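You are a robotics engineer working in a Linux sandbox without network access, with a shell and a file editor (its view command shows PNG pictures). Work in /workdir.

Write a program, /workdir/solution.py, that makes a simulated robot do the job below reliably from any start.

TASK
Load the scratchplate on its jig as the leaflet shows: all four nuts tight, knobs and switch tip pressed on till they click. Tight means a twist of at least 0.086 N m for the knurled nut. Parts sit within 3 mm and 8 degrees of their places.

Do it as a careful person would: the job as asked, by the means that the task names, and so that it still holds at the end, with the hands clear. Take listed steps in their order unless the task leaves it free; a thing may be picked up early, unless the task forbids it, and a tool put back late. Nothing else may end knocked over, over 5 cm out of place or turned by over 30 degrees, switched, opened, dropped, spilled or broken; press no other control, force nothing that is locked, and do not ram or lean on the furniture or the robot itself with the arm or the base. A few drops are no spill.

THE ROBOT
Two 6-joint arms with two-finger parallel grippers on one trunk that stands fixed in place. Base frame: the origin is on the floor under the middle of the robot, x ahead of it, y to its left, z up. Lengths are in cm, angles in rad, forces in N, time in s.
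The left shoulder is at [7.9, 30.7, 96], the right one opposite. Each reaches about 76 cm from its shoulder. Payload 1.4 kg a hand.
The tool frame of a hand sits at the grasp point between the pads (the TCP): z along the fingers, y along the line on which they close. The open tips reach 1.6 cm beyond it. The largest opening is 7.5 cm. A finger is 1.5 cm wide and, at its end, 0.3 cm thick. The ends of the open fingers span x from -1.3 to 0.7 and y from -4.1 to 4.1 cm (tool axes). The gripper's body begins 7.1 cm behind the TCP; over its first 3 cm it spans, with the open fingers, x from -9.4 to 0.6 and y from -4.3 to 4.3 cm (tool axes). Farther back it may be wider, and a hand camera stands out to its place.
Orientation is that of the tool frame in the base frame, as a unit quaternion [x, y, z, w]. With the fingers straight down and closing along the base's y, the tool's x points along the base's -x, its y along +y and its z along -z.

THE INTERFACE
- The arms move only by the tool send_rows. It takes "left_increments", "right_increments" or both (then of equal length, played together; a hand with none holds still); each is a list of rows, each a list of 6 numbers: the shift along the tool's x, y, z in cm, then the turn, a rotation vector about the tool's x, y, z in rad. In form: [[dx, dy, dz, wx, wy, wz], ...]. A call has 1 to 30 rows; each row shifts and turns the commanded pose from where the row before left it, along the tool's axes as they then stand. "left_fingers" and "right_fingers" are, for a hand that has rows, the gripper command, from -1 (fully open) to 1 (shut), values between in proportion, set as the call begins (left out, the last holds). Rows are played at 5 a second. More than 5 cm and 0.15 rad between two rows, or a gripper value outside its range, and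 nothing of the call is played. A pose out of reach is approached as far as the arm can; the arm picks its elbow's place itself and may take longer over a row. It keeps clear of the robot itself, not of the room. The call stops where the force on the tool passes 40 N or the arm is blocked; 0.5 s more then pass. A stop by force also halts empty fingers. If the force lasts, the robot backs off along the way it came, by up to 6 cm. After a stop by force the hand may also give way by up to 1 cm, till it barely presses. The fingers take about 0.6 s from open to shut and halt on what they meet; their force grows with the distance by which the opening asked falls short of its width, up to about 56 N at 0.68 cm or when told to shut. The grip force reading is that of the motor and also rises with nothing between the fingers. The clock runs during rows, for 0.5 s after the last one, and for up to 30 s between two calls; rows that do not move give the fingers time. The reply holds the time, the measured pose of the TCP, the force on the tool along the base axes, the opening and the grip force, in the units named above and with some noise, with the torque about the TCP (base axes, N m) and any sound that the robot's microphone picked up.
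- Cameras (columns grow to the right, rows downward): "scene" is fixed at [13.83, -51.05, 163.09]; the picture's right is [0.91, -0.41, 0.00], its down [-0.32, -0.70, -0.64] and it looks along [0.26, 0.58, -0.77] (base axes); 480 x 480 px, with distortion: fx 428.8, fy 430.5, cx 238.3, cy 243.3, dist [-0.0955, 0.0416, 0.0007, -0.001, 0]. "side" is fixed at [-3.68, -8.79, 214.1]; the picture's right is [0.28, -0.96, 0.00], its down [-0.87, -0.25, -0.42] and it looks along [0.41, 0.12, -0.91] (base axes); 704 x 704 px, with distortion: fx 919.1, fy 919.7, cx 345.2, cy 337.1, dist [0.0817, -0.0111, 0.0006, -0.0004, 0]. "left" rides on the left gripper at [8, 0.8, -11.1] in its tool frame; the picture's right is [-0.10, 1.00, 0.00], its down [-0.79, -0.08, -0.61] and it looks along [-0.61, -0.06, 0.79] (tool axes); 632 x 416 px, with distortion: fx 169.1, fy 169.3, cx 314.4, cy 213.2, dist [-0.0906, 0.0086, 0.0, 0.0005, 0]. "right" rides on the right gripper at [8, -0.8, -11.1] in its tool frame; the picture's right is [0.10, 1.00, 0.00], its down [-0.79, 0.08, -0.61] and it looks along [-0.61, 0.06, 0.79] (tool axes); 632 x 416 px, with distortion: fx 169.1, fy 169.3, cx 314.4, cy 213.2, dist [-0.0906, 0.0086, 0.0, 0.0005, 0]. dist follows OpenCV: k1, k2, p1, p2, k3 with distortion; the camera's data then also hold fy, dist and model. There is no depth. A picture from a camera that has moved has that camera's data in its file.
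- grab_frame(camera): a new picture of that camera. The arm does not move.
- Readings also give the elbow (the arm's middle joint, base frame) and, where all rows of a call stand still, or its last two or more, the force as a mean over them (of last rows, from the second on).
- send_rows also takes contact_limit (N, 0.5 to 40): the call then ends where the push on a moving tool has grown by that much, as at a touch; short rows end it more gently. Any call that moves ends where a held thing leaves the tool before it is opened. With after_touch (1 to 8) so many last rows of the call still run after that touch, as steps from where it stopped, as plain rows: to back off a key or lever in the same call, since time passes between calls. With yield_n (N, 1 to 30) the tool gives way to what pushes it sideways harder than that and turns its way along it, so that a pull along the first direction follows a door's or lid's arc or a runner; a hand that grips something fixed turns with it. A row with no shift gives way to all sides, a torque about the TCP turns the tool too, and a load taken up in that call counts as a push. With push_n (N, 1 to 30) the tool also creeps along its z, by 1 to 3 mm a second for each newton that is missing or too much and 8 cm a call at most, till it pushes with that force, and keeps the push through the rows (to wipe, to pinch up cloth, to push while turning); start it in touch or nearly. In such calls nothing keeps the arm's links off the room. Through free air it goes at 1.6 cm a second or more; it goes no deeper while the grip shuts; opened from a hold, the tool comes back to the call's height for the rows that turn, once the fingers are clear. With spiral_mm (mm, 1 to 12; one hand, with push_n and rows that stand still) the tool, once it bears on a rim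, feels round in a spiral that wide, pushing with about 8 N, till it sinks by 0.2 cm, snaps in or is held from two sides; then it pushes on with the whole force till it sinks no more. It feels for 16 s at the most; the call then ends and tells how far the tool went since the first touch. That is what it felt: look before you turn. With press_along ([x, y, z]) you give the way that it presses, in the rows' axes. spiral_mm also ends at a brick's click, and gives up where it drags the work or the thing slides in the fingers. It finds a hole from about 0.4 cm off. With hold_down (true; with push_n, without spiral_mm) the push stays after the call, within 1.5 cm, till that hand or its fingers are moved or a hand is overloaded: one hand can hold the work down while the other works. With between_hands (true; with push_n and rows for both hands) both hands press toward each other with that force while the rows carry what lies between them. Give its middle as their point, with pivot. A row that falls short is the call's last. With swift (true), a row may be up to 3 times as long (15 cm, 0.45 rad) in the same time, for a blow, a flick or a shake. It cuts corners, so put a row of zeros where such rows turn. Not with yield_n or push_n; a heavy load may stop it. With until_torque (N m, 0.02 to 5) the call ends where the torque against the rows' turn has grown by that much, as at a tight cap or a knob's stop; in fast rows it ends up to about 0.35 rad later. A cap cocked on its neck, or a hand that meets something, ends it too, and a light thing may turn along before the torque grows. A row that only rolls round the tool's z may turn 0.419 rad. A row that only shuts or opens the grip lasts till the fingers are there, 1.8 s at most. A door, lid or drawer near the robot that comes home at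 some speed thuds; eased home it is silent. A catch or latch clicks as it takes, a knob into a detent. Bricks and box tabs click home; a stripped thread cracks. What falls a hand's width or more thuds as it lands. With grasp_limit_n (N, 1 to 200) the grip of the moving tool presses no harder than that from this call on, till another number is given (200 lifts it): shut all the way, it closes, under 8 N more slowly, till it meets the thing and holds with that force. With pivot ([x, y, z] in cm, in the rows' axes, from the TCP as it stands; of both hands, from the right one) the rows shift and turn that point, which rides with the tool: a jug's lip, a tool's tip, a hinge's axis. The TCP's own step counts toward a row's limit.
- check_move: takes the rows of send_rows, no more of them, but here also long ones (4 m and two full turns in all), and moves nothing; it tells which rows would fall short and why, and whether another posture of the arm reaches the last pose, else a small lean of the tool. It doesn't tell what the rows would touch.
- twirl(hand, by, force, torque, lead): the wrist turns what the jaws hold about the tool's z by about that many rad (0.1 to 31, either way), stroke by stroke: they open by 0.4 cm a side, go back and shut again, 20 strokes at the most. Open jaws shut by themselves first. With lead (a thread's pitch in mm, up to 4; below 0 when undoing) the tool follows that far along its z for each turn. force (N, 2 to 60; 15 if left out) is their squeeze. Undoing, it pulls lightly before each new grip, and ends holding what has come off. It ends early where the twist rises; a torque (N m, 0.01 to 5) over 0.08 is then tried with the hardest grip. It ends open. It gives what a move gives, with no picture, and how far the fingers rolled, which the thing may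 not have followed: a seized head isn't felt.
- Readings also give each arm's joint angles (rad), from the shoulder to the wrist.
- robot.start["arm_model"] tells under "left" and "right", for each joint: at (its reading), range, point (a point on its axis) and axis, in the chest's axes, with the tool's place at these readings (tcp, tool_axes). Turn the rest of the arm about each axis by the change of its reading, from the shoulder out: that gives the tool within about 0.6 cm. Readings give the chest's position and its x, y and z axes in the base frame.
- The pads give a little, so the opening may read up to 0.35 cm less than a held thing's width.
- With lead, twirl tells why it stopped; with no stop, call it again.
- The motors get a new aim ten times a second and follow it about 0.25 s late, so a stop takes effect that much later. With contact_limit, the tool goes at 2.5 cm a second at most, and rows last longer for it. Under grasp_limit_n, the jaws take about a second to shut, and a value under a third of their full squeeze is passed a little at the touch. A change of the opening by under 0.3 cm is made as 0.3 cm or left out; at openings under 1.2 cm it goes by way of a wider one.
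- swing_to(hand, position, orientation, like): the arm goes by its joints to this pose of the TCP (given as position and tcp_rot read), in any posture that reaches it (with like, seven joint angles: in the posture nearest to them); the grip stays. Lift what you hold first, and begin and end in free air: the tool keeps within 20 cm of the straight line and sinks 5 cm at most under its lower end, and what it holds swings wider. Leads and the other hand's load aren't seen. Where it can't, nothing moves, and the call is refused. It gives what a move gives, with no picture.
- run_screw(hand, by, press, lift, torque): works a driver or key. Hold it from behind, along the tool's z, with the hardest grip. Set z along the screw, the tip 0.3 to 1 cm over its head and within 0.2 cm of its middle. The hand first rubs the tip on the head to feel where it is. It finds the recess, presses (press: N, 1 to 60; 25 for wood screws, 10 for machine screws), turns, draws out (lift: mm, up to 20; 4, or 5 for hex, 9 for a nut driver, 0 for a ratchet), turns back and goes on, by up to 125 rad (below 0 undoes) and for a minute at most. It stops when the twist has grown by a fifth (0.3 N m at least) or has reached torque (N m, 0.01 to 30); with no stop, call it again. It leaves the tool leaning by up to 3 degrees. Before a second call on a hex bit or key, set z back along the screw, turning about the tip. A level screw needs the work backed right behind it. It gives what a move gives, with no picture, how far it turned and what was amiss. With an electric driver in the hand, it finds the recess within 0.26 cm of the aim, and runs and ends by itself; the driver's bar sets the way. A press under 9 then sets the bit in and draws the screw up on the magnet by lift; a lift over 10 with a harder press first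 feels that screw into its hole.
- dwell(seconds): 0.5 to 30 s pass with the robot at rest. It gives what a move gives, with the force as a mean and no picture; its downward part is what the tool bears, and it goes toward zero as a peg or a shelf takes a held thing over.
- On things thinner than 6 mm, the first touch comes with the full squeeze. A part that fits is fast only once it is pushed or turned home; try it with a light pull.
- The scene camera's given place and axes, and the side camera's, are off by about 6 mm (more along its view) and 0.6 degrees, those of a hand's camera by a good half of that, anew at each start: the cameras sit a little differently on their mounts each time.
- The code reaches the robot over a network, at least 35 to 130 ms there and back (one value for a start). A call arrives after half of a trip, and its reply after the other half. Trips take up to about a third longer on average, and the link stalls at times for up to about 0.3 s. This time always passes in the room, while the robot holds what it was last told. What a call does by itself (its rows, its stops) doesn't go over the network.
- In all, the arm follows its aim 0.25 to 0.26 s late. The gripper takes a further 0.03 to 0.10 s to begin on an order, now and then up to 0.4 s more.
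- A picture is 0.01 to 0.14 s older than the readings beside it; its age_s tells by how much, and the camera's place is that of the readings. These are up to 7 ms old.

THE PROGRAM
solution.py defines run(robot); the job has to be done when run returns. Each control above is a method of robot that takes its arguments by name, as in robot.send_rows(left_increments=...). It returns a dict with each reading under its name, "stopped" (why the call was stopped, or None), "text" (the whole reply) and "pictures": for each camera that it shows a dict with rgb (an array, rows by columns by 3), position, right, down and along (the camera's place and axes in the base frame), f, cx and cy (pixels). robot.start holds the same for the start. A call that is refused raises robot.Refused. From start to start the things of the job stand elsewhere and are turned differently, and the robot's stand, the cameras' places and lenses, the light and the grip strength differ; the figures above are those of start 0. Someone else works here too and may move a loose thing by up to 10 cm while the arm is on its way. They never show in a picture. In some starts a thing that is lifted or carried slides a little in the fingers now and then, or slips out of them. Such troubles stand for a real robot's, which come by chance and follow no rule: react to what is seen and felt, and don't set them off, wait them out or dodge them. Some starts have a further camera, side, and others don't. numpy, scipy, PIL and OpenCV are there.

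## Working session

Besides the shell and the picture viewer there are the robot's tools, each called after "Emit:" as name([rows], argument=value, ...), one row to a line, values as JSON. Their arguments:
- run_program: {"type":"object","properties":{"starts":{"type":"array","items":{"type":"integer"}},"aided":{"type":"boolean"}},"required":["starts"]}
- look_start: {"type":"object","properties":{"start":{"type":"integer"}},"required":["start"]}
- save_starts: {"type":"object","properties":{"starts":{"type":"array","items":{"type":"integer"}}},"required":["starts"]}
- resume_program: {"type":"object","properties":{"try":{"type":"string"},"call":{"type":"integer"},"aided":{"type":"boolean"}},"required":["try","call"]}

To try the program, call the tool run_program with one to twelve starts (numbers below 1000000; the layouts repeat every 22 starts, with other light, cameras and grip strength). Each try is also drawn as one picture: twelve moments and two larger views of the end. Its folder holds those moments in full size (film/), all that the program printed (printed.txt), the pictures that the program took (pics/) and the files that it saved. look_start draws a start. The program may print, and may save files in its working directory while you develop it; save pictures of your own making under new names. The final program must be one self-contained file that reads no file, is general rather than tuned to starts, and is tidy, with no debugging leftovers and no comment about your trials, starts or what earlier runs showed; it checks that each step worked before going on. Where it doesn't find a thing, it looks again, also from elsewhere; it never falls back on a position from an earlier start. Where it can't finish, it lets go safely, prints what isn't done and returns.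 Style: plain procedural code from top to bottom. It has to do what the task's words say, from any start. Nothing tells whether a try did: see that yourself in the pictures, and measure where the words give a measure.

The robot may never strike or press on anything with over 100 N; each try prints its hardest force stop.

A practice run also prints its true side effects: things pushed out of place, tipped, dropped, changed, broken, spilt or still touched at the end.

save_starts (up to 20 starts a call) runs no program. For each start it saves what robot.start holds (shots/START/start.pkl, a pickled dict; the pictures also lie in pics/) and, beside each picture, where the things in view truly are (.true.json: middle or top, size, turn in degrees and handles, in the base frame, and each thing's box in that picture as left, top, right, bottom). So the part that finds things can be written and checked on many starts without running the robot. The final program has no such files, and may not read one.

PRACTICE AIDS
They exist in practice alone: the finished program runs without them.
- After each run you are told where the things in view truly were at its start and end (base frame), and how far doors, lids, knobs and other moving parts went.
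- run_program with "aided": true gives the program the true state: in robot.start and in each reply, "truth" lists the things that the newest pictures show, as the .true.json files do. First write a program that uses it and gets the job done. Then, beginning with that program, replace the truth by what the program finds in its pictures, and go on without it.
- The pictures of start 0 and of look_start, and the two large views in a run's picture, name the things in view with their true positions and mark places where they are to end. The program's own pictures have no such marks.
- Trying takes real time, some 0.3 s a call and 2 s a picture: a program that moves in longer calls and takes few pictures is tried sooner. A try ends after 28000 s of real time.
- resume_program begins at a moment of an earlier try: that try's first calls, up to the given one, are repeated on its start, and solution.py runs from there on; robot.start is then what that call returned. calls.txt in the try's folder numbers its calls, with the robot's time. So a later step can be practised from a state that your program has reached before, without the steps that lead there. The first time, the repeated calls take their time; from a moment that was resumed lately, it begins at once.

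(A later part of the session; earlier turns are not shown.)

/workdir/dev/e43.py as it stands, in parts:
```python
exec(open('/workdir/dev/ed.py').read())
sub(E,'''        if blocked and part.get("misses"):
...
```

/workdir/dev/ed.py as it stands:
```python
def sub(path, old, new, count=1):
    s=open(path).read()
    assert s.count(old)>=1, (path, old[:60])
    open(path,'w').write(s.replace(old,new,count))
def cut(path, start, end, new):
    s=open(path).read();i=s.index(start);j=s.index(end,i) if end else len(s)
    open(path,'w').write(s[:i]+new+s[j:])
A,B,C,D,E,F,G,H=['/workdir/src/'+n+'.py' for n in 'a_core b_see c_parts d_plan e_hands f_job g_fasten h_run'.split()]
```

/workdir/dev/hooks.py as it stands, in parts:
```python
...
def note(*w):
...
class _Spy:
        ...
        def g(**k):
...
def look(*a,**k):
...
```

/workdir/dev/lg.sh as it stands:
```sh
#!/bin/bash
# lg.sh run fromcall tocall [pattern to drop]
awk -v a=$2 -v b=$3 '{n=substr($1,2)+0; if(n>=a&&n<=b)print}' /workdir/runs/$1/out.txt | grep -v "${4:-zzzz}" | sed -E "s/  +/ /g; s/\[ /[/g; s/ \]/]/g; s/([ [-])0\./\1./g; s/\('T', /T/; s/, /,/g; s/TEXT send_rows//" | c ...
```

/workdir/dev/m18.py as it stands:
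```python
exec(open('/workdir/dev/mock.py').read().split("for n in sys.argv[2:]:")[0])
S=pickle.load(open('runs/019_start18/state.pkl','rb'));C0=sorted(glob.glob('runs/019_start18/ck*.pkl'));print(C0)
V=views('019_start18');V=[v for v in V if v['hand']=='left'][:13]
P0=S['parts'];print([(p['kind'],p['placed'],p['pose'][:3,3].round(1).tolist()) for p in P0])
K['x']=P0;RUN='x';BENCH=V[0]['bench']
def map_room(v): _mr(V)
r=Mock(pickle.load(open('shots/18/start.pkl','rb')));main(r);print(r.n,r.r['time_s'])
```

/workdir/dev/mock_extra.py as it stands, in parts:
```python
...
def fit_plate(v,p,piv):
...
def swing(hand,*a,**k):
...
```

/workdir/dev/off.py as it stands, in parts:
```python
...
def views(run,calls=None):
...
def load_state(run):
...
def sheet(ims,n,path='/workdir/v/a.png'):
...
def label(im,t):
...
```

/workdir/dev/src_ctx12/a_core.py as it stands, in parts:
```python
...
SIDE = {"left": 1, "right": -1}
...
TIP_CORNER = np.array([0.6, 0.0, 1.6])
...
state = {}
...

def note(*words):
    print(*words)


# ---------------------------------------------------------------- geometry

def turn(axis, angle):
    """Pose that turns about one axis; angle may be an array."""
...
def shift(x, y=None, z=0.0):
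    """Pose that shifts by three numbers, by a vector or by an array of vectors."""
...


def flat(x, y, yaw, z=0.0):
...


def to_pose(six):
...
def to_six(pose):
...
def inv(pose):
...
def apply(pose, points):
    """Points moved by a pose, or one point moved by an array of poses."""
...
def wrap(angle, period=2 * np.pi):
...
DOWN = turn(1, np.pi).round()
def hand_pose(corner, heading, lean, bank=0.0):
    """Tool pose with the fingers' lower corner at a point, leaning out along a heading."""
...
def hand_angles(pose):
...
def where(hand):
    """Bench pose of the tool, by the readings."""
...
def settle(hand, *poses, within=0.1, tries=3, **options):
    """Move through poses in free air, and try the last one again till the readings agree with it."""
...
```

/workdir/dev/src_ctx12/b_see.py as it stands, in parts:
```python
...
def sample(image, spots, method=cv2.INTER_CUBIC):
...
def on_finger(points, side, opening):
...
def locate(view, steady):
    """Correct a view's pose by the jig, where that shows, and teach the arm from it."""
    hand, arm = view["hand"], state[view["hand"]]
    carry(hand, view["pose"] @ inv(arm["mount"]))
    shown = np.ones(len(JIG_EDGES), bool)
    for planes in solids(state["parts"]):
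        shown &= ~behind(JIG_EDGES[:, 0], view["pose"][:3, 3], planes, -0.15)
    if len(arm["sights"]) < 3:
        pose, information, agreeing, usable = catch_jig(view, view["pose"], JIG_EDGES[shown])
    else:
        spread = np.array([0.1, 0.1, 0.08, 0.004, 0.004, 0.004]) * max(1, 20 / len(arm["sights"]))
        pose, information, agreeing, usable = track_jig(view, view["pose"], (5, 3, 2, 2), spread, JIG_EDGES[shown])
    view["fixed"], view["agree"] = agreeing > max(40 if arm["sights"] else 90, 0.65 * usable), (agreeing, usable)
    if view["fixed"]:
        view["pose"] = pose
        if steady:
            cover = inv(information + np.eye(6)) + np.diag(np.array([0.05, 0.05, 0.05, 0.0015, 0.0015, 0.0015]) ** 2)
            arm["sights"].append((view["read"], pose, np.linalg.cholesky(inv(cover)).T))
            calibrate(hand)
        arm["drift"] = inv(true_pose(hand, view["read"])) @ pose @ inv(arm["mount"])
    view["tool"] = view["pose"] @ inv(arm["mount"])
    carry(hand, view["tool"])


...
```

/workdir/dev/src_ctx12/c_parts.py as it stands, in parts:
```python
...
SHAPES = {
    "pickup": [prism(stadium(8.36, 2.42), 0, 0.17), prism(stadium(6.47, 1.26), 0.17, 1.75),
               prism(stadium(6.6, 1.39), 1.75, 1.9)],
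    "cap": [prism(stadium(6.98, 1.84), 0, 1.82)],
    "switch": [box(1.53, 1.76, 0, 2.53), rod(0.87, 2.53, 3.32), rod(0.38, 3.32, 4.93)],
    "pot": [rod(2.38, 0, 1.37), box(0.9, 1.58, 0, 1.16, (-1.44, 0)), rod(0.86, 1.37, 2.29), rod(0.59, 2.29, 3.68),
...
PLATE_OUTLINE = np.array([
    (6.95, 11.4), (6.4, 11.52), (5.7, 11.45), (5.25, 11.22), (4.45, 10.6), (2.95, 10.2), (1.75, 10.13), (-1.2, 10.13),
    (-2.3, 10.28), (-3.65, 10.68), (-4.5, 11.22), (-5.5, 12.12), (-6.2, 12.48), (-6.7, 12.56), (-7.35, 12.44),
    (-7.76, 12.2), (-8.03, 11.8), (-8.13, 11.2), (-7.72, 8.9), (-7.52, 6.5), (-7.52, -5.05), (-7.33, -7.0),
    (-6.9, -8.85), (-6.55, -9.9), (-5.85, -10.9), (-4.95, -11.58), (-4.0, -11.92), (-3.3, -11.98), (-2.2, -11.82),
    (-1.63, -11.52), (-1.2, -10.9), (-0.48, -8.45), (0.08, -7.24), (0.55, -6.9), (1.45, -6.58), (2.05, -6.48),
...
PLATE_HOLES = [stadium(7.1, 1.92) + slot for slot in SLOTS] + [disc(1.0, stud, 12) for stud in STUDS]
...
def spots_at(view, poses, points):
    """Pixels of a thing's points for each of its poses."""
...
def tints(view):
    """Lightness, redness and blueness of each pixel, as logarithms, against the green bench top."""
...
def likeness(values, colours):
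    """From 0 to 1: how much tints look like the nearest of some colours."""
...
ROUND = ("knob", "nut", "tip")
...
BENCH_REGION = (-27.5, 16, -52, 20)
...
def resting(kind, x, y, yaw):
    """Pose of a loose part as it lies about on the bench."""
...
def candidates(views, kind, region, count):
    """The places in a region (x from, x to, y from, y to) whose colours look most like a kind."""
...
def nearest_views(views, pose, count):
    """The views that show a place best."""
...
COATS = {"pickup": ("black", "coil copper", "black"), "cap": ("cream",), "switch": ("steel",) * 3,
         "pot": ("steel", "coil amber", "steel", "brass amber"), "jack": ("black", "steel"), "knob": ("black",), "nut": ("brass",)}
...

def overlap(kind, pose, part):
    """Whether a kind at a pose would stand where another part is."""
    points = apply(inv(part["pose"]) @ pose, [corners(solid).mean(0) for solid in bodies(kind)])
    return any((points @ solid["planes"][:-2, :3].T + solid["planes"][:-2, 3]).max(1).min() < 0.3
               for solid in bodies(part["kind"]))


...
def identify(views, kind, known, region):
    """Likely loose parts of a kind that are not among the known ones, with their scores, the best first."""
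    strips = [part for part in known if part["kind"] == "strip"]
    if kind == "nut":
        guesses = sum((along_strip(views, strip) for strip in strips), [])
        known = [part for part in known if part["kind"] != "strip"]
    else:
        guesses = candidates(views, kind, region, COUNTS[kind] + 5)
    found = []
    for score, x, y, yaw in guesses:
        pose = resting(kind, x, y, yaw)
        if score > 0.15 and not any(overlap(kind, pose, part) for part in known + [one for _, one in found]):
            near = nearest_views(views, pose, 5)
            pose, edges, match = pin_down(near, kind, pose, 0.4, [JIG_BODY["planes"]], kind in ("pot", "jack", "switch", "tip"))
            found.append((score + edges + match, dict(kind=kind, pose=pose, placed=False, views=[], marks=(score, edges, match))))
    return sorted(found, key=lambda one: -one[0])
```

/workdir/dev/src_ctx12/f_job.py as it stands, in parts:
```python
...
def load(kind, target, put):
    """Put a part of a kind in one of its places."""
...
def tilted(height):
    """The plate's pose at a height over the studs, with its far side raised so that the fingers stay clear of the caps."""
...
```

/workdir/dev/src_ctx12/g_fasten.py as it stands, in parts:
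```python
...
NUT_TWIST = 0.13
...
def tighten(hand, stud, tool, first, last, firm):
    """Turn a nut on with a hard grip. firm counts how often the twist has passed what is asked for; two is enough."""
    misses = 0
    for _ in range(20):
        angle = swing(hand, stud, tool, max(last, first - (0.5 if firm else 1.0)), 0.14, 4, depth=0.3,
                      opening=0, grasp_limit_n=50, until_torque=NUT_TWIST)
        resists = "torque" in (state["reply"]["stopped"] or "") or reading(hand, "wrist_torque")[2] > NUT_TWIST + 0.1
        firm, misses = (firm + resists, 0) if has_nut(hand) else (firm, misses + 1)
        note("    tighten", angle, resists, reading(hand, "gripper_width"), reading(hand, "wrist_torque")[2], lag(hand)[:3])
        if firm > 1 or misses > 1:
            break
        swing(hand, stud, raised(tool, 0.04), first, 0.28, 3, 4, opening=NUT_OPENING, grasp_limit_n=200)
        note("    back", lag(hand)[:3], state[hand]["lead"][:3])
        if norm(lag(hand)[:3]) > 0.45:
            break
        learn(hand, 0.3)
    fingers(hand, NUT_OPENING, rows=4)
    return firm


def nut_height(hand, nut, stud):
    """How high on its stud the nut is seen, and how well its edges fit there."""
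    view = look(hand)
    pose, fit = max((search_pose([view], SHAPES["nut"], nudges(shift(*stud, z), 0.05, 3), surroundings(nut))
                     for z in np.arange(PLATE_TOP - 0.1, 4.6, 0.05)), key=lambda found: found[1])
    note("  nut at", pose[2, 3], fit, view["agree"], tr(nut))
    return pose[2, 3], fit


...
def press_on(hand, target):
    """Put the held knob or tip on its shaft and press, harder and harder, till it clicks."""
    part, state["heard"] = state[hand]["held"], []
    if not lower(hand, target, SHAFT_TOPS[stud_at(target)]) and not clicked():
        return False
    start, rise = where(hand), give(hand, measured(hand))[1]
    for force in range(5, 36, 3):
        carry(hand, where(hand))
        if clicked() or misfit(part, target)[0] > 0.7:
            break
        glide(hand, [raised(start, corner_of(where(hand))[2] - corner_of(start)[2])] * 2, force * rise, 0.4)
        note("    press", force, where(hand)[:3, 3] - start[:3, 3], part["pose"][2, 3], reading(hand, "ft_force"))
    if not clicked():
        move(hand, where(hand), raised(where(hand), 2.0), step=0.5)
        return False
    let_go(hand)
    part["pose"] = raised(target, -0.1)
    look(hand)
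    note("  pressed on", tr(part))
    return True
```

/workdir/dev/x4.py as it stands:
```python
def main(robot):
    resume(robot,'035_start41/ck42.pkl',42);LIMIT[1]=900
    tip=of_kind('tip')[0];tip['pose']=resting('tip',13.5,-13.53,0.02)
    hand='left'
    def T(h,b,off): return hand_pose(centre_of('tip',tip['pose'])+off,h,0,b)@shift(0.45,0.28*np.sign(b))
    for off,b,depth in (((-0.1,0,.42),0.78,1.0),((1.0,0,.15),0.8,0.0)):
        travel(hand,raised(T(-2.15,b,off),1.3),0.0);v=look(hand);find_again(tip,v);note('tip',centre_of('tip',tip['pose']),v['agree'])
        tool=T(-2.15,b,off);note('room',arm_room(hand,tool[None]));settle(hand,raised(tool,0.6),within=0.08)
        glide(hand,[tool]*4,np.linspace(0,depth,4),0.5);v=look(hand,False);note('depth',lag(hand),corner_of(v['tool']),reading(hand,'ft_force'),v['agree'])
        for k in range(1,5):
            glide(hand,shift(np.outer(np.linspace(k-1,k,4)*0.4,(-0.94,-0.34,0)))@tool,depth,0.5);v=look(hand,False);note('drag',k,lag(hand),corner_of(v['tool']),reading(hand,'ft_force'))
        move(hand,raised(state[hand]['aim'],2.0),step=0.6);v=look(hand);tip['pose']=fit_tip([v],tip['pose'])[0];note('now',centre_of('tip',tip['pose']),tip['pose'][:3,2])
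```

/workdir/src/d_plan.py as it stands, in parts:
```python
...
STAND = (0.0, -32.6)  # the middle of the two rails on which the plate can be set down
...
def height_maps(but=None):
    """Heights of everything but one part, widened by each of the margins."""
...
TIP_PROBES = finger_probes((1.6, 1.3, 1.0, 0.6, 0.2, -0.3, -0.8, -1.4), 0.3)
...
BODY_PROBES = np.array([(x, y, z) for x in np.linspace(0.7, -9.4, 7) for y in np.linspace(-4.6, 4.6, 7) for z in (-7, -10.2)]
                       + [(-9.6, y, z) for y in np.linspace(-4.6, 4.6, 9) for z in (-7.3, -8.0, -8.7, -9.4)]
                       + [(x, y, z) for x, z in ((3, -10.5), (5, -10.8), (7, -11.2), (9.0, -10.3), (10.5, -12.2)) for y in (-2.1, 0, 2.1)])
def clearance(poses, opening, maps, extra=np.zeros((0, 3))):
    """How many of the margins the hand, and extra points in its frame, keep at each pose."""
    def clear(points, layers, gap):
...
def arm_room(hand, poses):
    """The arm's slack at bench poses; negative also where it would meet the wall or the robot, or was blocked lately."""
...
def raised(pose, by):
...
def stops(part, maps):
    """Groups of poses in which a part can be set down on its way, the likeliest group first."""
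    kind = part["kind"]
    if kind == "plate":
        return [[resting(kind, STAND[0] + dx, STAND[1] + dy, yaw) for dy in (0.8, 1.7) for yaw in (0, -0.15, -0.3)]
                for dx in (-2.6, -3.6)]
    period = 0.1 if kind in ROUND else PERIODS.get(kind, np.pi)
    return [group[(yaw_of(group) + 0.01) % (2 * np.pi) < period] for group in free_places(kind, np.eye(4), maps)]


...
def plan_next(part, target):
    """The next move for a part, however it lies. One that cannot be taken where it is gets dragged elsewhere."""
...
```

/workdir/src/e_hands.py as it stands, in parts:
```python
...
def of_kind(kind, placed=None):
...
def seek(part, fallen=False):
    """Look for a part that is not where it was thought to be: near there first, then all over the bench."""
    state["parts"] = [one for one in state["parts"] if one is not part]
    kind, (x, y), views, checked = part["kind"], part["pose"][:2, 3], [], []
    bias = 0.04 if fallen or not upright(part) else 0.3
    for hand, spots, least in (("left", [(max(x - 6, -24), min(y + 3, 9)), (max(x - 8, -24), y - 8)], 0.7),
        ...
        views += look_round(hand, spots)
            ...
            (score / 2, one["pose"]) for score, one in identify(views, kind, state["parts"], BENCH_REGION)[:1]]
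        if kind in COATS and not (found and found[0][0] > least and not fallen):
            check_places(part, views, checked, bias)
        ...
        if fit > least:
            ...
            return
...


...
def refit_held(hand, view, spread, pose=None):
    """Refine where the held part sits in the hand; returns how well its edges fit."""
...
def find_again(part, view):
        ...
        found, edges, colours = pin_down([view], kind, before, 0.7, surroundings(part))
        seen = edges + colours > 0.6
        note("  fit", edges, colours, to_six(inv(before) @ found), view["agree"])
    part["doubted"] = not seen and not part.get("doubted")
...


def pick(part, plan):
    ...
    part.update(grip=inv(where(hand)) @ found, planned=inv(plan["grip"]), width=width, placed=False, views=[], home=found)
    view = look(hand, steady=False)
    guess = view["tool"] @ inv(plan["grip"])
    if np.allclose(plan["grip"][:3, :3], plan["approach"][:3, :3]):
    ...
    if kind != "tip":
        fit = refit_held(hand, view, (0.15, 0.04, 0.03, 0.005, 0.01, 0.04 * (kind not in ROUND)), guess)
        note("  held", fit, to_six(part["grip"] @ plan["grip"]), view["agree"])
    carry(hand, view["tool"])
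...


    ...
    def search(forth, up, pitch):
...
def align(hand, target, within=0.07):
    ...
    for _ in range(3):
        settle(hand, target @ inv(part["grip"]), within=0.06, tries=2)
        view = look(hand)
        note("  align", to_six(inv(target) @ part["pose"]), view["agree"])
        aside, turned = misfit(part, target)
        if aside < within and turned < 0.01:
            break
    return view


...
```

View /workdir/v/a.png

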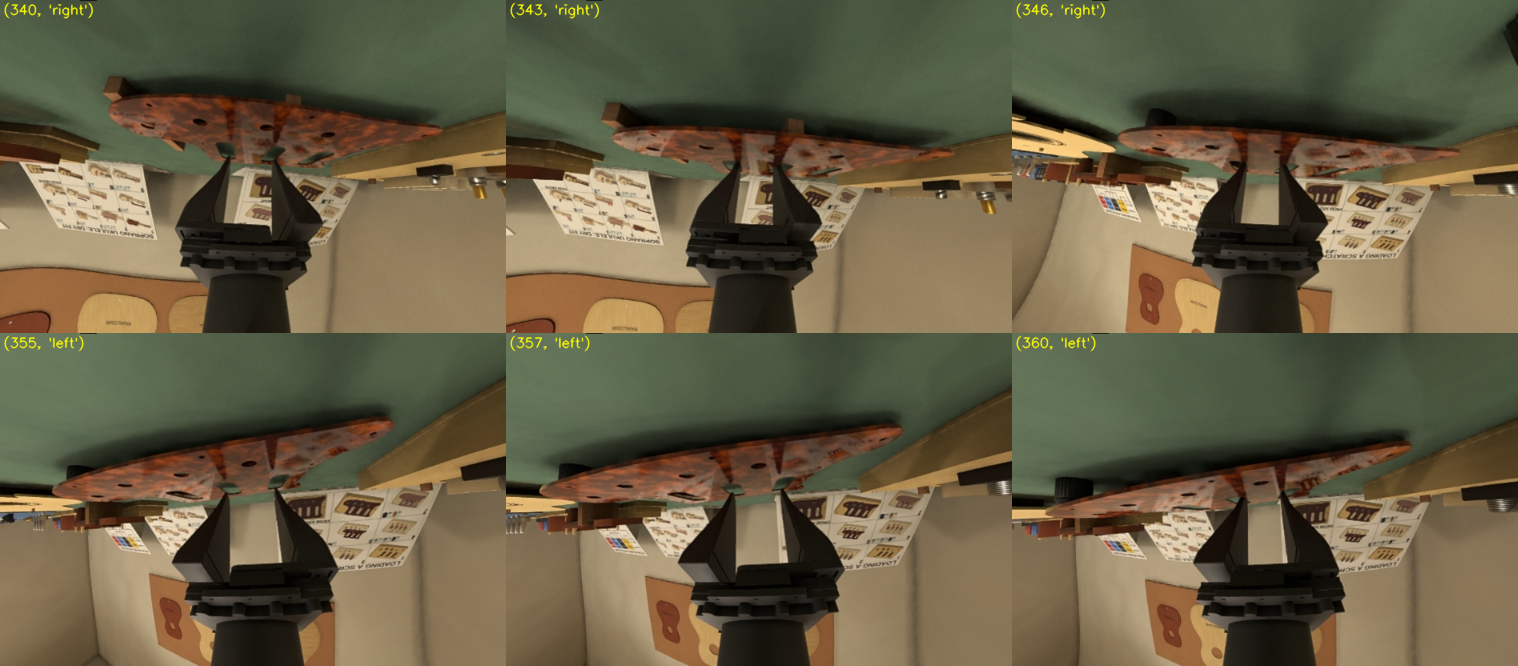

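```bash
cd /workdir && cat > dev/w51.py <<'E'
exec(open('dev/off.py').read())
def margin(dx,dy,yaw,shrink=0.5):
    P=inv(flat(STAND[0]+dx,STAND[1]+dy,yaw))
    pts=np.array([(x,y+d,0) for x in np.arange(-5.9,5.91,0.1) for y in (-27.2,-38.0) for d in (-0.45,0,0.45)])
    q=apply(P,pts)[:,:2]
    ins=np.array([cv2.pointPolygonTest(PLATE_OUTLINE.astype('f4'),tuple(map(float,p)),True)>shrink and all(cv2.pointPolygonTest(h.astype('f4'),tuple(map(float,p)),True)<0 for h in PLATE_HOLES) for p in q])
    h=cv2.convexHull(q[ins].astype('f4'))
    return cv2.pointPolygonTest(h,(-0.7,0.98),True)
for dx in (-2.6,-3.6,-4.2):
  for dy in (-1,0,0.8,1.7,2.5):
    print(dx,dy,' '.join('%5.1f'%margin(dx,dy,y) for y in (0.15,0,-0.15,-0.3,-0.45)))
E
python3 dev/w51.py; python3 dev/w35.py
```

```text
-2.6 -1   2.5   2.6   2.8   2.9   3.1
-2.6 0   2.5   2.6   2.8   2.9   3.1
-2.6 0.8   2.5   2.6   2.8   2.9   3.1
-2.6 1.7   2.5   2.6   2.8   2.9   2.3
-2.6 2.5   2.5   2.4   2.3   2.2   2.2
-3.6 -1   1.5   1.6   1.8   1.9   2.0
-3.6 0   1.5   1.6   1.8   1.9   2.1
-3.6 0.8   1.5   1.6   1.8   1.9   2.1
-3.6 1.7   1.5   1.6   1.8   1.1   1.6
-3.6 2.5   1.5   1.6   1.8   0.9   1.4
-4.2 -1   0.9   1.0   1.2   1.3   1.5
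-4.2 0   0.9   1.0   1.2   1.3   1.5
-4.2 0.8   0.9   1.0   1.2   1.3   1.5
-4.2 1.7   0.9   1.0   1.2   0.6   1.1
-4.2 2.5   0.9   1.0  -1.4   0.5   1.0
12  | left True -2.9 lean 0.90 y4.8
14  | left True -0.7 lean 0.70 y4.8
15  | left True -1.6 lean 0.85 y4.8
 5  | left True -1.7 lean 0.85 y4.8
 1  | right False -3.0 lean 0.70 y-0.8[ -3.6 -30.9  -0.3] | left True -1.9 lean 0.85 y4.8
 6  | right False -2.6 lean 0.70 y-0.8[ -2.6  -30.9   -0.15] | left True -1.5 lean 0.80 y4.8
 8  | left True -0.4 lean 0.60 y-0.8
10  | left True -0.5 lean 0.70 y-0.8
 2  | right False -3.1 lean 0.75 y-0.8[ -3.6 -30.9  -0.3] | left True -2.0 lean 0.85 y4.8
 7  | left True -0.8 lean 0.70 y4.8
11  | right False -4.1 lean 0.85 y-0.8[ -3.6 -30.9  -0.3] | left True -2.6 lean 0.90 y4.8
 0  | left True -0.5 lean 0.75 y-0.8
 4  | right False -2.7 lean 0.75 y-0.8[ -2.6  -30.9   -0.15] | left True -1.5 lean 0.85 y4.8
20  | left True -1.1 lean 0.80 y4.8
13  | right False -2.8 lean 0.80 y-0.8[ -2.6  -30.9   -0.15] | left True -1.5 lean 0.85 y4.8
18  | left True -0.4 lean 0.60 y-0.8
21  | left True -1.5 lean 0.85 y4.8
```

```bash
cd /workdir && W=200 dev/lg.sh 032_start112 362 500 | head -20; cat > dev/w52.py <<'E'
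exec(open('dev/off.py').read())
run='032_start112';load_state(run)
V=[v for v in views(run) if 362<=v['call']<=406]
print([(v['call'],v['hand']) for v in V])
p=of_kind('plate');print([to_six(q['pose']) for q in p])
sheet([label(cv2.resize(v['rgb'],None,fx=0.8,fy=0.8),(v['call'],v['hand'])) for v in V[:6]],3)
E
python3 dev/w52.py
```

```text
[362 673s]  stopped in row 4 (left hand): the held thing left the tool; the commanded pose is now the measured one
[362 675s] DROPPED plate [-1.251 1.872 4.947] T[2.4,-7.3],-78.0,12,[1.3,7.6])
[406 725s] plan plate None True -inf
[452 783s] plan plate None True -inf
[500 847s] real 878.961 cpu 74.668 rss 272
[(365, 'left'), (368, 'left'), (371, 'left'), (374, 'left'), (377, 'left'), (380, 'left'), (383, 'left'), (386, 'left'), (389, 'left'), (394, 'right'), (397, 'right'), (400, 'right'), (403, 'right'), (406, 'right')]
[]
```

View /workdir/v/a.png

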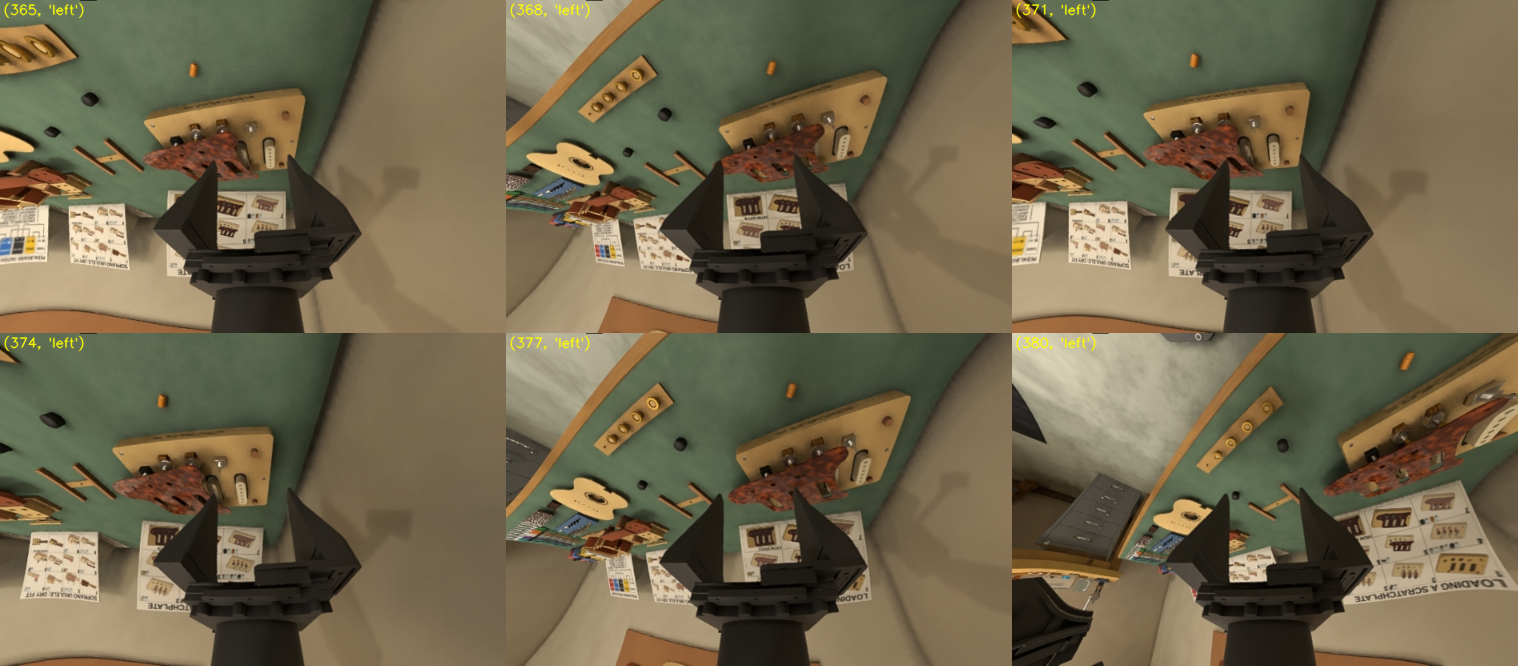

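```bash
cd /workdir && cat > dev/w53.py <<'E'
exec(open('dev/off.py').read())
state.clear();state.update(pickle.load(open('runs/032_start107/ck555.pkl','rb')))
tip=of_kind('tip')[0]
BODY_PROBES=np.vstack([BODY_PROBES,[(x,y,-6.6) for x in (0.7,-1,-3) for y in (-5,5)]])
print('bench',to_six(state['bench']),[ (p['kind'],p['placed']) for p in state['parts'] if not p['placed']])
for stage in (0,1):
  if stage==1: state['parts']=[p for p in state['parts'] if not p['placed']]
  maps=height_maps(tip)
  for x,y in eval(sys.argv[1]):
    out=[]
    for hand in SIDE:
        sk,be,la=(g.ravel() for g in np.meshgrid(np.arange(-1.0,1.01,0.1),np.arange(-0.9,0.91,0.1),np.arange(-0.3,1.3,0.05),indexing='ij'))
        R=turn(2,sk)@turn(0,be)@turn(1,-la)@DOWN@shift(-TIP_CORNER)
        op=1.3
        pts=np.vstack([on_finger(TIP_PROBES,s,op) for s in (1,-1)])
        low=np.einsum('kij,nj->kni',R[:,:3,:3],pts)[...,2].min(1)+R[:,2,3]
        T=shift(x-0.3*np.cos(sk),y-0.3*np.sin(sk),0.05-low)@R
        room=arm_room(hand,T);g=np.flatnonzero(room>-0.02)
        if len(g):
            c=clearance(T[g],op,maps);g=g[c>0]
        for k in g: out.append((abs(sk[k])+abs(be[k]),hand,sk[k],be[k],la[k],room[k]))
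    print(stage,x,y,len(out),[(h[0],round(s,1),round(b,1),round(l,2),round(r,2)) for _,h,s,b,l,r in sorted(out)[:4]])
E
python3 dev/w53.py "[(13.5,-13.5),(13,-13.5),(12,-13.5),(11,-13.5),(13.5,-15),(13.5,-17),(12,-15),(12,-17),(13.5,-12),(13.5,-9),(13.5,-5)]" | sed 's/np.float64//g'
```

```text
bench [59.539 23.12  74.     0.     0.     0.003] [('knob', False), ('knob', False), ('strip', False), ('tip', False)]
0 13.5 -13.5 0 []
0 13 -13.5 0 []
0 12 -13.5 0 []
0 11 -13.5 0 []
0 13.5 -15 4 [('l', (0.9), (-0.7), (0.6), (0.05)), ('l', (0.9), (-0.7), (0.65), (0.07)), ('l', (0.9), (-0.7), (0.7), (0.08)), ('l', (1.0), (-0.8), (0.7), (0.22))]
0 13.5 -17 16 [('l', (0.7), (-0.7), (0.6), (-0.01)), ('l', (0.7), (-0.7), (0.65), (0.07)), ('l', (0.7), (-0.7), (0.7), (0.12)), ('l', (0.8), (-0.7), (0.65), (-0.0))]
0 12 -15 9 [('l', (0.8), (-0.6), (0.6), (0.06)), ('l', (0.8), (-0.6), (0.65), (0.11)), ('l', (0.8), (-0.6), (0.75), (0.17)), ('l', (0.9), (-0.6), (0.65), (-0.02))]
0 12 -17 58 [('l', (-0.0), (-0.2), (0.9), (0.05)), ('l', (-0.0), (-0.3), (0.85), (-0.01)), ('l', (0.1), (-0.3), (0.85), (-0.02)), ('l', (0.1), (-0.3), (0.9), (0.15))]
0 13.5 -12 0 []
0 13.5 -9 0 []
0 13.5 -5 0 []
1 13.5 -13.5 0 []
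1 13 -13.5 0 []
1 12 -13.5 0 []
1 11 -13.5 1 [('l', (-0.8), (0.9), (0.5), (0.03))]
1 13.5 -15 4 [('l', (0.9), (-0.7), (0.6), (0.05)), ('l', (0.9), (-0.7), (0.65), (0.07)), ('l', (0.9), (-0.7), (0.7), (0.08)), ('l', (1.0), (-0.8), (0.7), (0.22))]
1 13.5 -17 16 [('l', (0.7), (-0.7), (0.6), (-0.01)), ('l', (0.7), (-0.7), (0.65), (0.07)), ('l', (0.7), (-0.7), (0.7), (0.12)), ('l', (0.8), (-0.7), (0.65), (-0.0))]
1 12 -15 20 [('l', (0.8), (-0.6), (0.6), (0.06)), ('l', (0.8), (-0.6), (0.65), (0.11)), ('l', (0.8), (-0.6), (0.75), (0.17)), ('l', (-0.9), (0.6), (0.65), (0.05))]
1 12 -17 61 [('l', (-0.0), (-0.2), (0.9), (0.05)), ('l', (-0.0), (-0.3), (0.85), (-0.01)), ('l', (0.1), (-0.3), (0.85), (-0.02)), ('l', (0.1), (-0.3), (0.9), (0.15))]
1 13.5 -12 0 []
1 13.5 -9 0 []
1 13.5 -5 0 []
```

```bash
cd /workdir && cat > dev/w54.py <<'E'
exec(open('dev/off.py').read())
state.clear();state.update(pickle.load(open('runs/032_start107/ck555.pkl','rb')))
tip=of_kind('tip')[0]
BODY_PROBES=np.vstack([BODY_PROBES,[(x,y,-6.6) for x in (0.7,-1,-3) for y in (-5,5)]])
for stage in (0,1):
  if stage==1: state['parts']=[p for p in state['parts'] if not p['placed']]
  maps=height_maps(tip)
  for x,y,z in eval(sys.argv[1]):
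    out=[]
    for hand in ['left']:
      for side in (1,-1):
        he,be,la=(g.ravel() for g in np.meshgrid(-side*(np.pi/2+np.arange(-0.6,0.61,0.1)),side*np.arange(0.6,1.3,0.03),np.arange(-0.3,0.61,0.1),indexing='ij'))
        R=hand_pose((0,0,0),he,la,be)@shift(0.45,0.28*side)
        T=shift(x,y,z)@R
        room=arm_room(hand,T);g=np.flatnonzero(room>0.05)
        if len(g):
            c=clearance(T[g],0,maps);g=g[c>0]
        o=[(abs(abs(he[k])-np.pi/2)+0.3*abs(la[k])-0.1*room[k],he[k],be[k],la[k],room[k]) for k in g]
        out.append((len(o),['%.2f %.2f %.1f r%.2f'%q[1:] for q in sorted(o)[:2]]))
    print(stage,x,y,z,out)
E
python3 dev/w54.py "[(14.6,-13.5,.55),(14.6,-15.5,.55),(14.6,-17,.55),(14.6,-19,.55),(15,-19,.3),(14.6,-21,.55),(12,-17,.55),(12,-19,.55),(13.5,-12.6,.4),(13.5,-15,.4),(13.5,-18,.4),(14.6,-11,.55),(14.6,-8,.55)]"
```

```text
0 14.6 -13.5 0.55 [(0, []), (0, [])]
0 14.6 -15.5 0.55 [(0, []), (0, [])]
0 14.6 -17 0.55 [(0, []), (0, [])]
0 14.6 -19 0.55 [(3, ['-1.87 1.02 0.1 r0.05', '-1.97 0.99 0.1 r0.09']), (1, ['1.47 -1.02 0.3 r0.09'])]
0 15 -19 0.3 [(0, []), (0, [])]
0 14.6 -21 0.55 [(1, ['-2.07 1.05 0.2 r0.10']), (0, [])]
0 12 -17 0.55 [(47, ['-1.57 0.93 0.2 r0.13', '-1.57 0.90 0.2 r0.07']), (99, ['1.57 -0.84 0.1 r0.26', '1.57 -0.81 0.1 r0.19'])]
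0 12 -19 0.55 [(63, ['-1.67 0.99 0.2 r0.22', '-1.67 0.96 0.2 r0.18']), (96, ['1.57 -0.84 0.0 r0.18', '1.57 -0.81 0.0 r0.15'])]
0 13.5 -12.6 0.4 [(2, ['-2.07 0.75 0.0 r0.10', '-2.17 0.72 -0.1 r0.10']), (0, [])]
0 13.5 -15 0.4 [(0, []), (1, ['1.77 -0.87 0.1 r0.05'])]
0 13.5 -18 0.4 [(8, ['-1.77 0.99 0.1 r0.14', '-1.77 0.96 0.1 r0.07']), (11, ['1.57 -0.93 0.2 r0.11', '1.57 -1.02 0.3 r0.23'])]
0 14.6 -11 0.55 [(0, []), (0, [])]
0 14.6 -8 0.55 [(0, []), (0, [])]
1 14.6 -13.5 0.55 [(0, []), (0, [])]
1 14.6 -15.5 0.55 [(0, []), (0, [])]
1 14.6 -17 0.55 [(3, ['-1.67 1.05 0.2 r0.07', '-1.77 0.99 0.2 r0.10']), (0, [])]
1 14.6 -19 0.55 [(4, ['-1.87 1.02 0.1 r0.05', '-1.97 0.99 0.1 r0.09']), (1, ['1.47 -1.02 0.3 r0.09'])]
1 15 -19 0.3 [(0, []), (0, [])]
1 14.6 -21 0.55 [(1, ['-2.07 1.05 0.2 r0.10']), (0, [])]
1 12 -17 0.55 [(79, ['-1.57 0.99 0.2 r0.23', '-1.57 0.96 0.2 r0.18']), (108, ['1.57 -0.78 0.0 r0.19', '1.57 -0.75 0.0 r0.11'])]
1 12 -19 0.55 [(88, ['-1.57 0.93 0.3 r0.08', '-1.67 0.99 0.2 r0.22']), (96, ['1.57 -0.84 0.0 r0.18', '1.57 -0.81 0.0 r0.15'])]
1 13.5 -12.6 0.4 [(3, ['-2.07 0.75 0.0 r0.10', '-2.17 0.75 0.0 r0.12']), (6, ['1.57 -0.75 0.0 r0.10', '1.57 -0.72 -0.1 r0.08'])]
1 13.5 -15 0.4 [(4, ['-1.57 1.02 0.1 r0.10', '-1.57 1.02 0.2 r0.20']), (1, ['1.77 -0.87 0.1 r0.05'])]
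1 13.5 -18 0.4 [(15, ['-1.77 0.99 0.1 r0.14', '-1.77 0.96 0.1 r0.07']), (11, ['1.57 -0.93 0.2 r0.11', '1.57 -1.02 0.3 r0.23'])]
1 14.6 -11 0.55 [(0, []), (2, ['1.57 -0.78 0.0 r0.08', '1.67 -0.78 0.0 r0.07'])]
1 14.6 -8 0.55 [(9, ['-1.87 0.78 0.0 r0.14', '-1.97 0.78 0.0 r0.20']), (12, ['1.57 -0.78 0.0 r0.20', '1.57 -0.75 0.0 r0.11'])]
```

```bash
cd /workdir && for r in runs/03[02]_* runs/02[34]_*; do grep -A3 "pick plate" $r/out.txt | grep "  fit\|width\|held" | awk '{ if($3=="fit") printf "f%.2f/%.2f ",$4,$5; else if($3=="held") printf "h%.2f | ",$4; else {for(i=1;i<=NF;i++) if($i=="width") printf "w%s ",$(i+1)} }'; done; echo; cat > dev/w55.py <<'E'
exec(open('dev/off.py').read())
import time
def fallen_plate(views, pose):
    points, _, outward = SHAPES["plate"][::2].transpose(1, 0, 2)
    sides, draw = np.vstack([points - 0.6 * outward, points + 0.6 * outward]), np.random.default_rng(0)
    middle, spread = to_six(pose), np.array([3.0, 3.0, 2.0, 0.15, 0.15, 0.25])
    layers = [np.where(view["hidden"], 0.4, likeness(tints(view), "shell")).astype('f4') for view in views]
    for _ in range(22):
        sixes = middle + spread * draw.standard_normal((300, 6))
        poses = np.array([to_pose(six) for six in sixes])
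        values = sum(sample(layer, spots_at(view, poses, sides), cv2.INTER_LINEAR) for view, layer in zip(views, layers))
        best = sixes[np.argsort(values[:, len(points):].sum(1) - values[:, :len(points)].sum(1))[:25]]
        middle, spread = best.mean(0), 0.5 * spread + 0.6 * best.std(0)
    return fit_plate(views, to_pose(middle), to_pose(middle))
run='032_start112';load_state(run)
V=[v for v in views(run) if 362<=v['call']<=389]
for n in (2,9):
  W=V[:n]
  for sc,x,y,yaw in candidates(W,'plate',BENCH_REGION,3):
    t=time.time();g=resting('plate',x,y,yaw);p,f=fallen_plate(nearest_views(W,g,4),raised(g,1.5));print(n,round(sc,2),to_six(g),'->',to_six(p),round(f,2),round(time.time()-t,1))
E
python3 dev/w55.py
```

```text
f0.66/0.26 w3.5 h0.47 | f0.61/0.36 w3.54 h0.66 | f0.61/0.29 w3.51 h0.62 | f0.61/0.25 w3.5 h0.56 | f0.62/0.59 w3.51 h0.61 | f0.64/0.37 w3.51 h0.47 | f0.68/0.28 w3.51 h0.52 | f0.73/0.71 w3.51 h0.70 | f0.67/0.59 w3.5 h0.67 | f0.54/0.52 w3.51 h0.71 | f0.29/0.44 w3.48 h0.20 | f0.31/0.32 f0.33/0.33 f0.33/0.16 f0.29/0.17 w3.54 h0.21 | f0.55/0.31 f0.59/0.43 w3.51 h0.55 | f0.60/0.32 w3.51 h0.50 | f0.60/0.30 f0.59/0.21 w3.51 h0.38 | f0.48/0.18 f0.55/0.22 f0.61/0.31 w3.51 h0.57 | f0.51/0.31 f0.56/0.22 f0.55/0.21 w3.52 h0.40 | f0.62/0.33 w3.5 h0.69 | f0.66/0.37 w3.5 h0.67 | f0.61/0.35 w3.51 h0.67 | f0.66/0.42 w3.57 h0.31 | f0.72/0.66 w3.53 h0.68 | f0.66/0.40 w3.51 h0.71 | f0.69/0.46 w3.53 h0.69 | f0.58/0.47 w3.67 h0.23 | f0.40/0.36 f0.39/0.35 w3.53 h0.18 | f0.61/0.47 w3.51 h0.62 | f0.68/0.32 w3.6 h0.71 | f0.64/0.35 w3.5 h0.68 | f0.65/0.53 w3.5 h0.61 | f0.67/0.36 w3.5 h0.77 | f0.65/0.49 w3.51 h0.73 | f0.63/0.21 f0.65/0.28 w3.51 h0.74 | f0.63/0.32 w3.5 h0.72 | f0.59/0.49 w3.52 h0.67 | f0.66/0.23 w3.57 h0.61 | f0.55/0.22 f0.62/0.26 f0.64/0.26 w3.53 h0.61 | f0.60/0.45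 w3.53 h0.56 | f0.64/0.26 w3.51 h0.26 | f0.53/0.26 f0.63/0.28 f0.64/0.28 w3.55 h0.33 | f0.52/0.26 f0.61/0.31 f0.65/0.30 w3.51 h0.69 | f0.64/0.29 w3.52 h0.47 | f0.74/0.71 w3.51 h0.72 | f0.66/0.58 w3.61 h0.66 | f0.59/0.50 w3.53 h0.72 | f0.63/0.34 w3.53 h0.66 | f0.71/0.64 w3.5 h0.72 | f0.65/0.47 w3.51 h0.74 | f0.56/0.40 w3.5 h0.62 | 
2 0.21 [ 5.7   -9.     1.2    0.     0.     0.105] -> [ 2.62  -7.729  4.343  0.151  0.131  0.232] 0.71 0.8
2 0.21 [  6.1 -12.4   1.2   0.    0.    0. ] -> [ 2.618 -7.728  4.343  0.151  0.131  0.231] 0.7 0.7
2 0.18 [-1.7   -8.8    1.2    0.     0.     3.089] -> [ 4.41  -3.705  3.867 -0.689  0.163 -3.017] 0.34 12.1
9 0.18 [  6.1 -12.2   1.2   0.    0.    0. ] -> [ 2.538 -7.763  4.407  0.154  0.134  0.227] 0.69 1.5
9 0.17 [ 6.1   -9.8    1.2    0.     0.     0.052] -> [ 2.538 -7.727  4.41   0.154  0.133  0.23 ] 0.7 1.5
9 0.17 [-1.5   -8.     1.2    0.     0.     3.089] -> [-0.536 -8.185 -0.296 -0.132  0.021  3.082] 0.12 20.7
```

```bash
cd /workdir && cp -r src dev/src_ctx13 && cat > dev/e1.py <<'E'
exec(open('/workdir/dev/ed.py').read())
sub(C,'''def overlap(kind, pose, part):''','''def fallen_plate(views, pose):
    """Like fit_plate for a plate that may lie anyhow near a pose; it is first caught by its colour, in a narrowing search."""
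    points, _, outward = SHAPES["plate"][::2].transpose(1, 0, 2)
    sides, draw = np.vstack([points - 0.6 * outward, points + 0.6 * outward]), np.random.default_rng(0)
    layers = [np.where(view["hidden"], np.float32(0.4), likeness(tints(view), "shell")) for view in views]
    middle, spread = to_six(pose), np.array([3.0, 3.0, 2.0, 0.15, 0.15, 0.25])
    for _ in range(22):
        sixes = middle + spread * draw.standard_normal((300, 6))
        poses = np.array([to_pose(six) for six in sixes])
        values = sum(sample(layer, spots_at(view, poses, sides), cv2.INTER_LINEAR) for view, layer in zip(views, layers))
        best = sixes[np.argsort(values[:, len(points):].sum(1) - values[:, :len(points)].sum(1))[:25]]
        middle, spread = best.mean(0), 0.5 * spread + 0.6 * best.std(0)
    return fit_plate(views, to_pose(middle), to_pose(middle))


def overlap(kind, pose, part):''')
sub(E,'''        if kind in COATS and not (found''','''        if kind == "plate":
            guesses = [raised(resting(kind, *place), 1.0) for _, *place in candidates(views, kind, BENCH_REGION, 2)]
            found = [(fit + 0.15, pose) for pose, fit in (fallen_plate(views[-6:], guess) for guess in guesses)]
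        if kind in COATS and not (found''')
sub(E,'''        seen = edges + colours > 0.6
''','''        seen = edges > 0.45 if kind == "plate" else edges + colours > 0.6
''')
sub(D,'''        return [[resting(kind, STAND[0] + dx, STAND[1] + dy, yaw) for dy in (0.8, 1.7) for yaw in (0, -0.15, -0.3)]
                for dx in (-2.6, -3.6)]''','''        return [[resting(kind, STAND[0] + dx, STAND[1] + dy, yaw) for dy, yaw in ((0.8, 0), (1.5, 0), (1.3, -0.15), (0.7, -0.3))]
                for dx in (-2.6, -3.6)]''')
sub(D,'''                       + [(-9.6, y, z)''','''                       + [(x, y, -6.6) for x in (0.7, -1, -3) for y in (-5, 5)]
                       + [(-9.6, y, z)''')
E
python3 dev/e1.py; python3 dev/w35.py; cat > dev/w56.py <<'E'
exec(open('dev/off.py').read())
run='032_start112';state.clear();state.update(pickle.load(open('runs/032_start112/ck336.pkl','rb')))
part=of_kind('plate')[0];target=tilted(4.1)
for six in ([2.62,-7.729,4.343,0.151,0.131,0.232],[-2.9,-31.1,1.5,0.07,0,-0.25],[-5,-22,1.0,0.15,0,0.2],[-1,-2,5.0,0.05,0.1,0.1]):
  part['pose']=to_pose(six);s=''
  for k in range(3):
        p=plan_next(part,target)
        if 'grip' not in p: s+=' none';break
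        s+=' | %s %s %.1f lean %.2f y%.1f'%(p.get('hand'),p['final'],p['merit'],hand_angles(p['grip'])[1],p['grip'][1,3])
        if p['final']: break
        part['pose']=p['target'];s+=str(to_six(p['target'])[[0,1,5]])
  print(s)
E
python3 dev/w56.py
```

```text
12  | left True -2.9 lean 0.90 y4.8
14  | left True -0.7 lean 0.70 y4.8
15  | left True -1.6 lean 0.85 y4.8
 5  | left True -1.7 lean 0.85 y4.8
 1  | right False -3.2 lean 0.70 y-0.8[ -3.6  -31.3   -0.15] | left True -2.1 lean 0.85 y4.8
 6  | right False -2.7 lean 0.70 y-0.8[ -2.6  -31.3   -0.15] | left True -1.5 lean 0.85 y4.8
 8  | left True -0.4 lean 0.60 y-0.8
10  | left True -0.5 lean 0.70 y-0.8
 2  | right False -3.3 lean 0.75 y-0.8[ -3.6  -31.3   -0.15] | left True -2.2 lean 0.85 y4.8
 7  | left True -0.8 lean 0.70 y4.8
11  | right False -4.4 lean 0.85 y-0.8[ -3.6  -31.3   -0.15] | left True -3.0 lean 0.85 y4.8
 0  | left True -0.5 lean 0.75 y-0.8
 4  | right False -2.7 lean 0.75 y-0.8[ -2.6  -31.3   -0.15] | left True -1.6 lean 0.85 y4.8
20  | left True -1.1 lean 0.80 y4.8
13  | right False -2.6 lean 0.80 y-0.8[ -3.6  -31.3   -0.15] | left True -1.4 lean 0.80 y4.8
18  | left True -0.4 lean 0.60 y-0.8
21  | left True -1.5 lean 0.85 y4.8
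 | left True -2.4 lean 0.90 y4.8
 | left True -2.7 lean 0.90 y4.8
 | left True -0.8 lean 0.75 y4.8
 | left True -0.5 lean 0.75 y-0.8
```

```bash
cd /workdir && cat > dev/e2.py <<'E'
exec(open('/workdir/dev/ed.py').read())
import re
sub(B,'''    view["fixed"], view["agree"] = agreeing > max(40 if arm["sights"] else 90, 0.65 * usable), (agreeing, usable)
    if view["fixed"]:''','''    if agreeing > max(40 if arm["sights"] else 90, 0.65 * usable):''')
sub(C,''', views=[], marks=(score, edges, match))))''',''', views=[])))''')
for p in (E,F,G):
    s=open(p).read().replace('view["agree"]','agree()');open(p,'w').write(s)
sub(F,'''            view = look(hand, steady=False)
            note("  down"''','''            look(hand, steady=False)
            note("  down"''')
sub(F,'''        view = look(hand, steady=False)
            note''','''XX''') if 0 else None
sub(G,'''        angle = swing(hand, stud, tool, max(last, first - (0.5 if firm else 1.0)), 0.14, 4, depth=0.3,
                      opening=0, grasp_limit_n=50, until_torque=NUT_TWIST)''','''        swing(hand, stud, tool, max(last, first - (0.5 if firm else 1.0)), 0.14, 4, depth=0.3,
              opening=0, grasp_limit_n=50, until_torque=NUT_TWIST)''')
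sub(G,'note("    tighten", angle, resists','note("    tighten", abs(wrap(hand_angles(state[hand]["aim"])[0] - first)), resists')
sub(G,'''            nut_height(hand, nut, stud)
            settle''','''            look(hand)
            settle''')
sub(G,'''    look(hand)
    note("  pressed on"''','''    note("  pressed on"''')
sub(E,'''        settle(hand, target @ inv(part["grip"]), within=0.06, tries=2)
        view = look(hand)''','''        settle(hand, target @ inv(part["grip"]), within=0.06, tries=2)
        look(hand)''')
sub(E,'''        if aside < within and turned < 0.01:
            break
    return view
''','''        if aside < within and turned < 0.01:
            break
''')
sub(E,'''        fit = refit_held(hand, view, (0.15, 0.04, 0.03, 0.005, 0.01, 0.04 * (kind not in ROUND)), guess)
        note("  held", fit,''','''        refit_held(hand, view, (0.15, 0.04, 0.03, 0.005, 0.01, 0.04 * (kind not in ROUND)), guess)
        note("  held",''')
sub(A,'''def note(*words):
    print(*words)


''','')
E
python3 dev/e2.py; grep -n "refit_held\|view\[\"fixed\"\]\|align(" src/*.py; cat >> dev/hooks.py <<'E'
_track0=track_jig;_AG=[None]
def track_jig(*a,**k):
    r=_track0(*a,**k);_AG[0]=r[2:];return r
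def agree(): return _AG[0]
E
head -3 dev/off.py; grep -n "note" dev/mock.py dev/m18.py | head; python3 -m pyflakes --version
```

```text
src/e_hands.py:206:def refit_held(hand, view, spread, pose=None):
src/e_hands.py:275:        refit_held(hand, view, (0.15, 0.04, 0.03, 0.005, 0.01, 0.04 * (kind not in ROUND)), guess)
src/e_hands.py:331:def align(hand, target, within=0.07):
src/f_job.py:17:    align(hand, hover)
src/f_job.py:66:            align(hand, hover)
import sys,pickle,glob,os,json
_src=''.join(open(f).read() for f in sorted(glob.glob('/workdir/src/[a-y]_*.py')))
exec(compile(_src,'SRC','exec'))
dev/mock.py:6:def note(*w):
python3.13: No module named pyflakes
```

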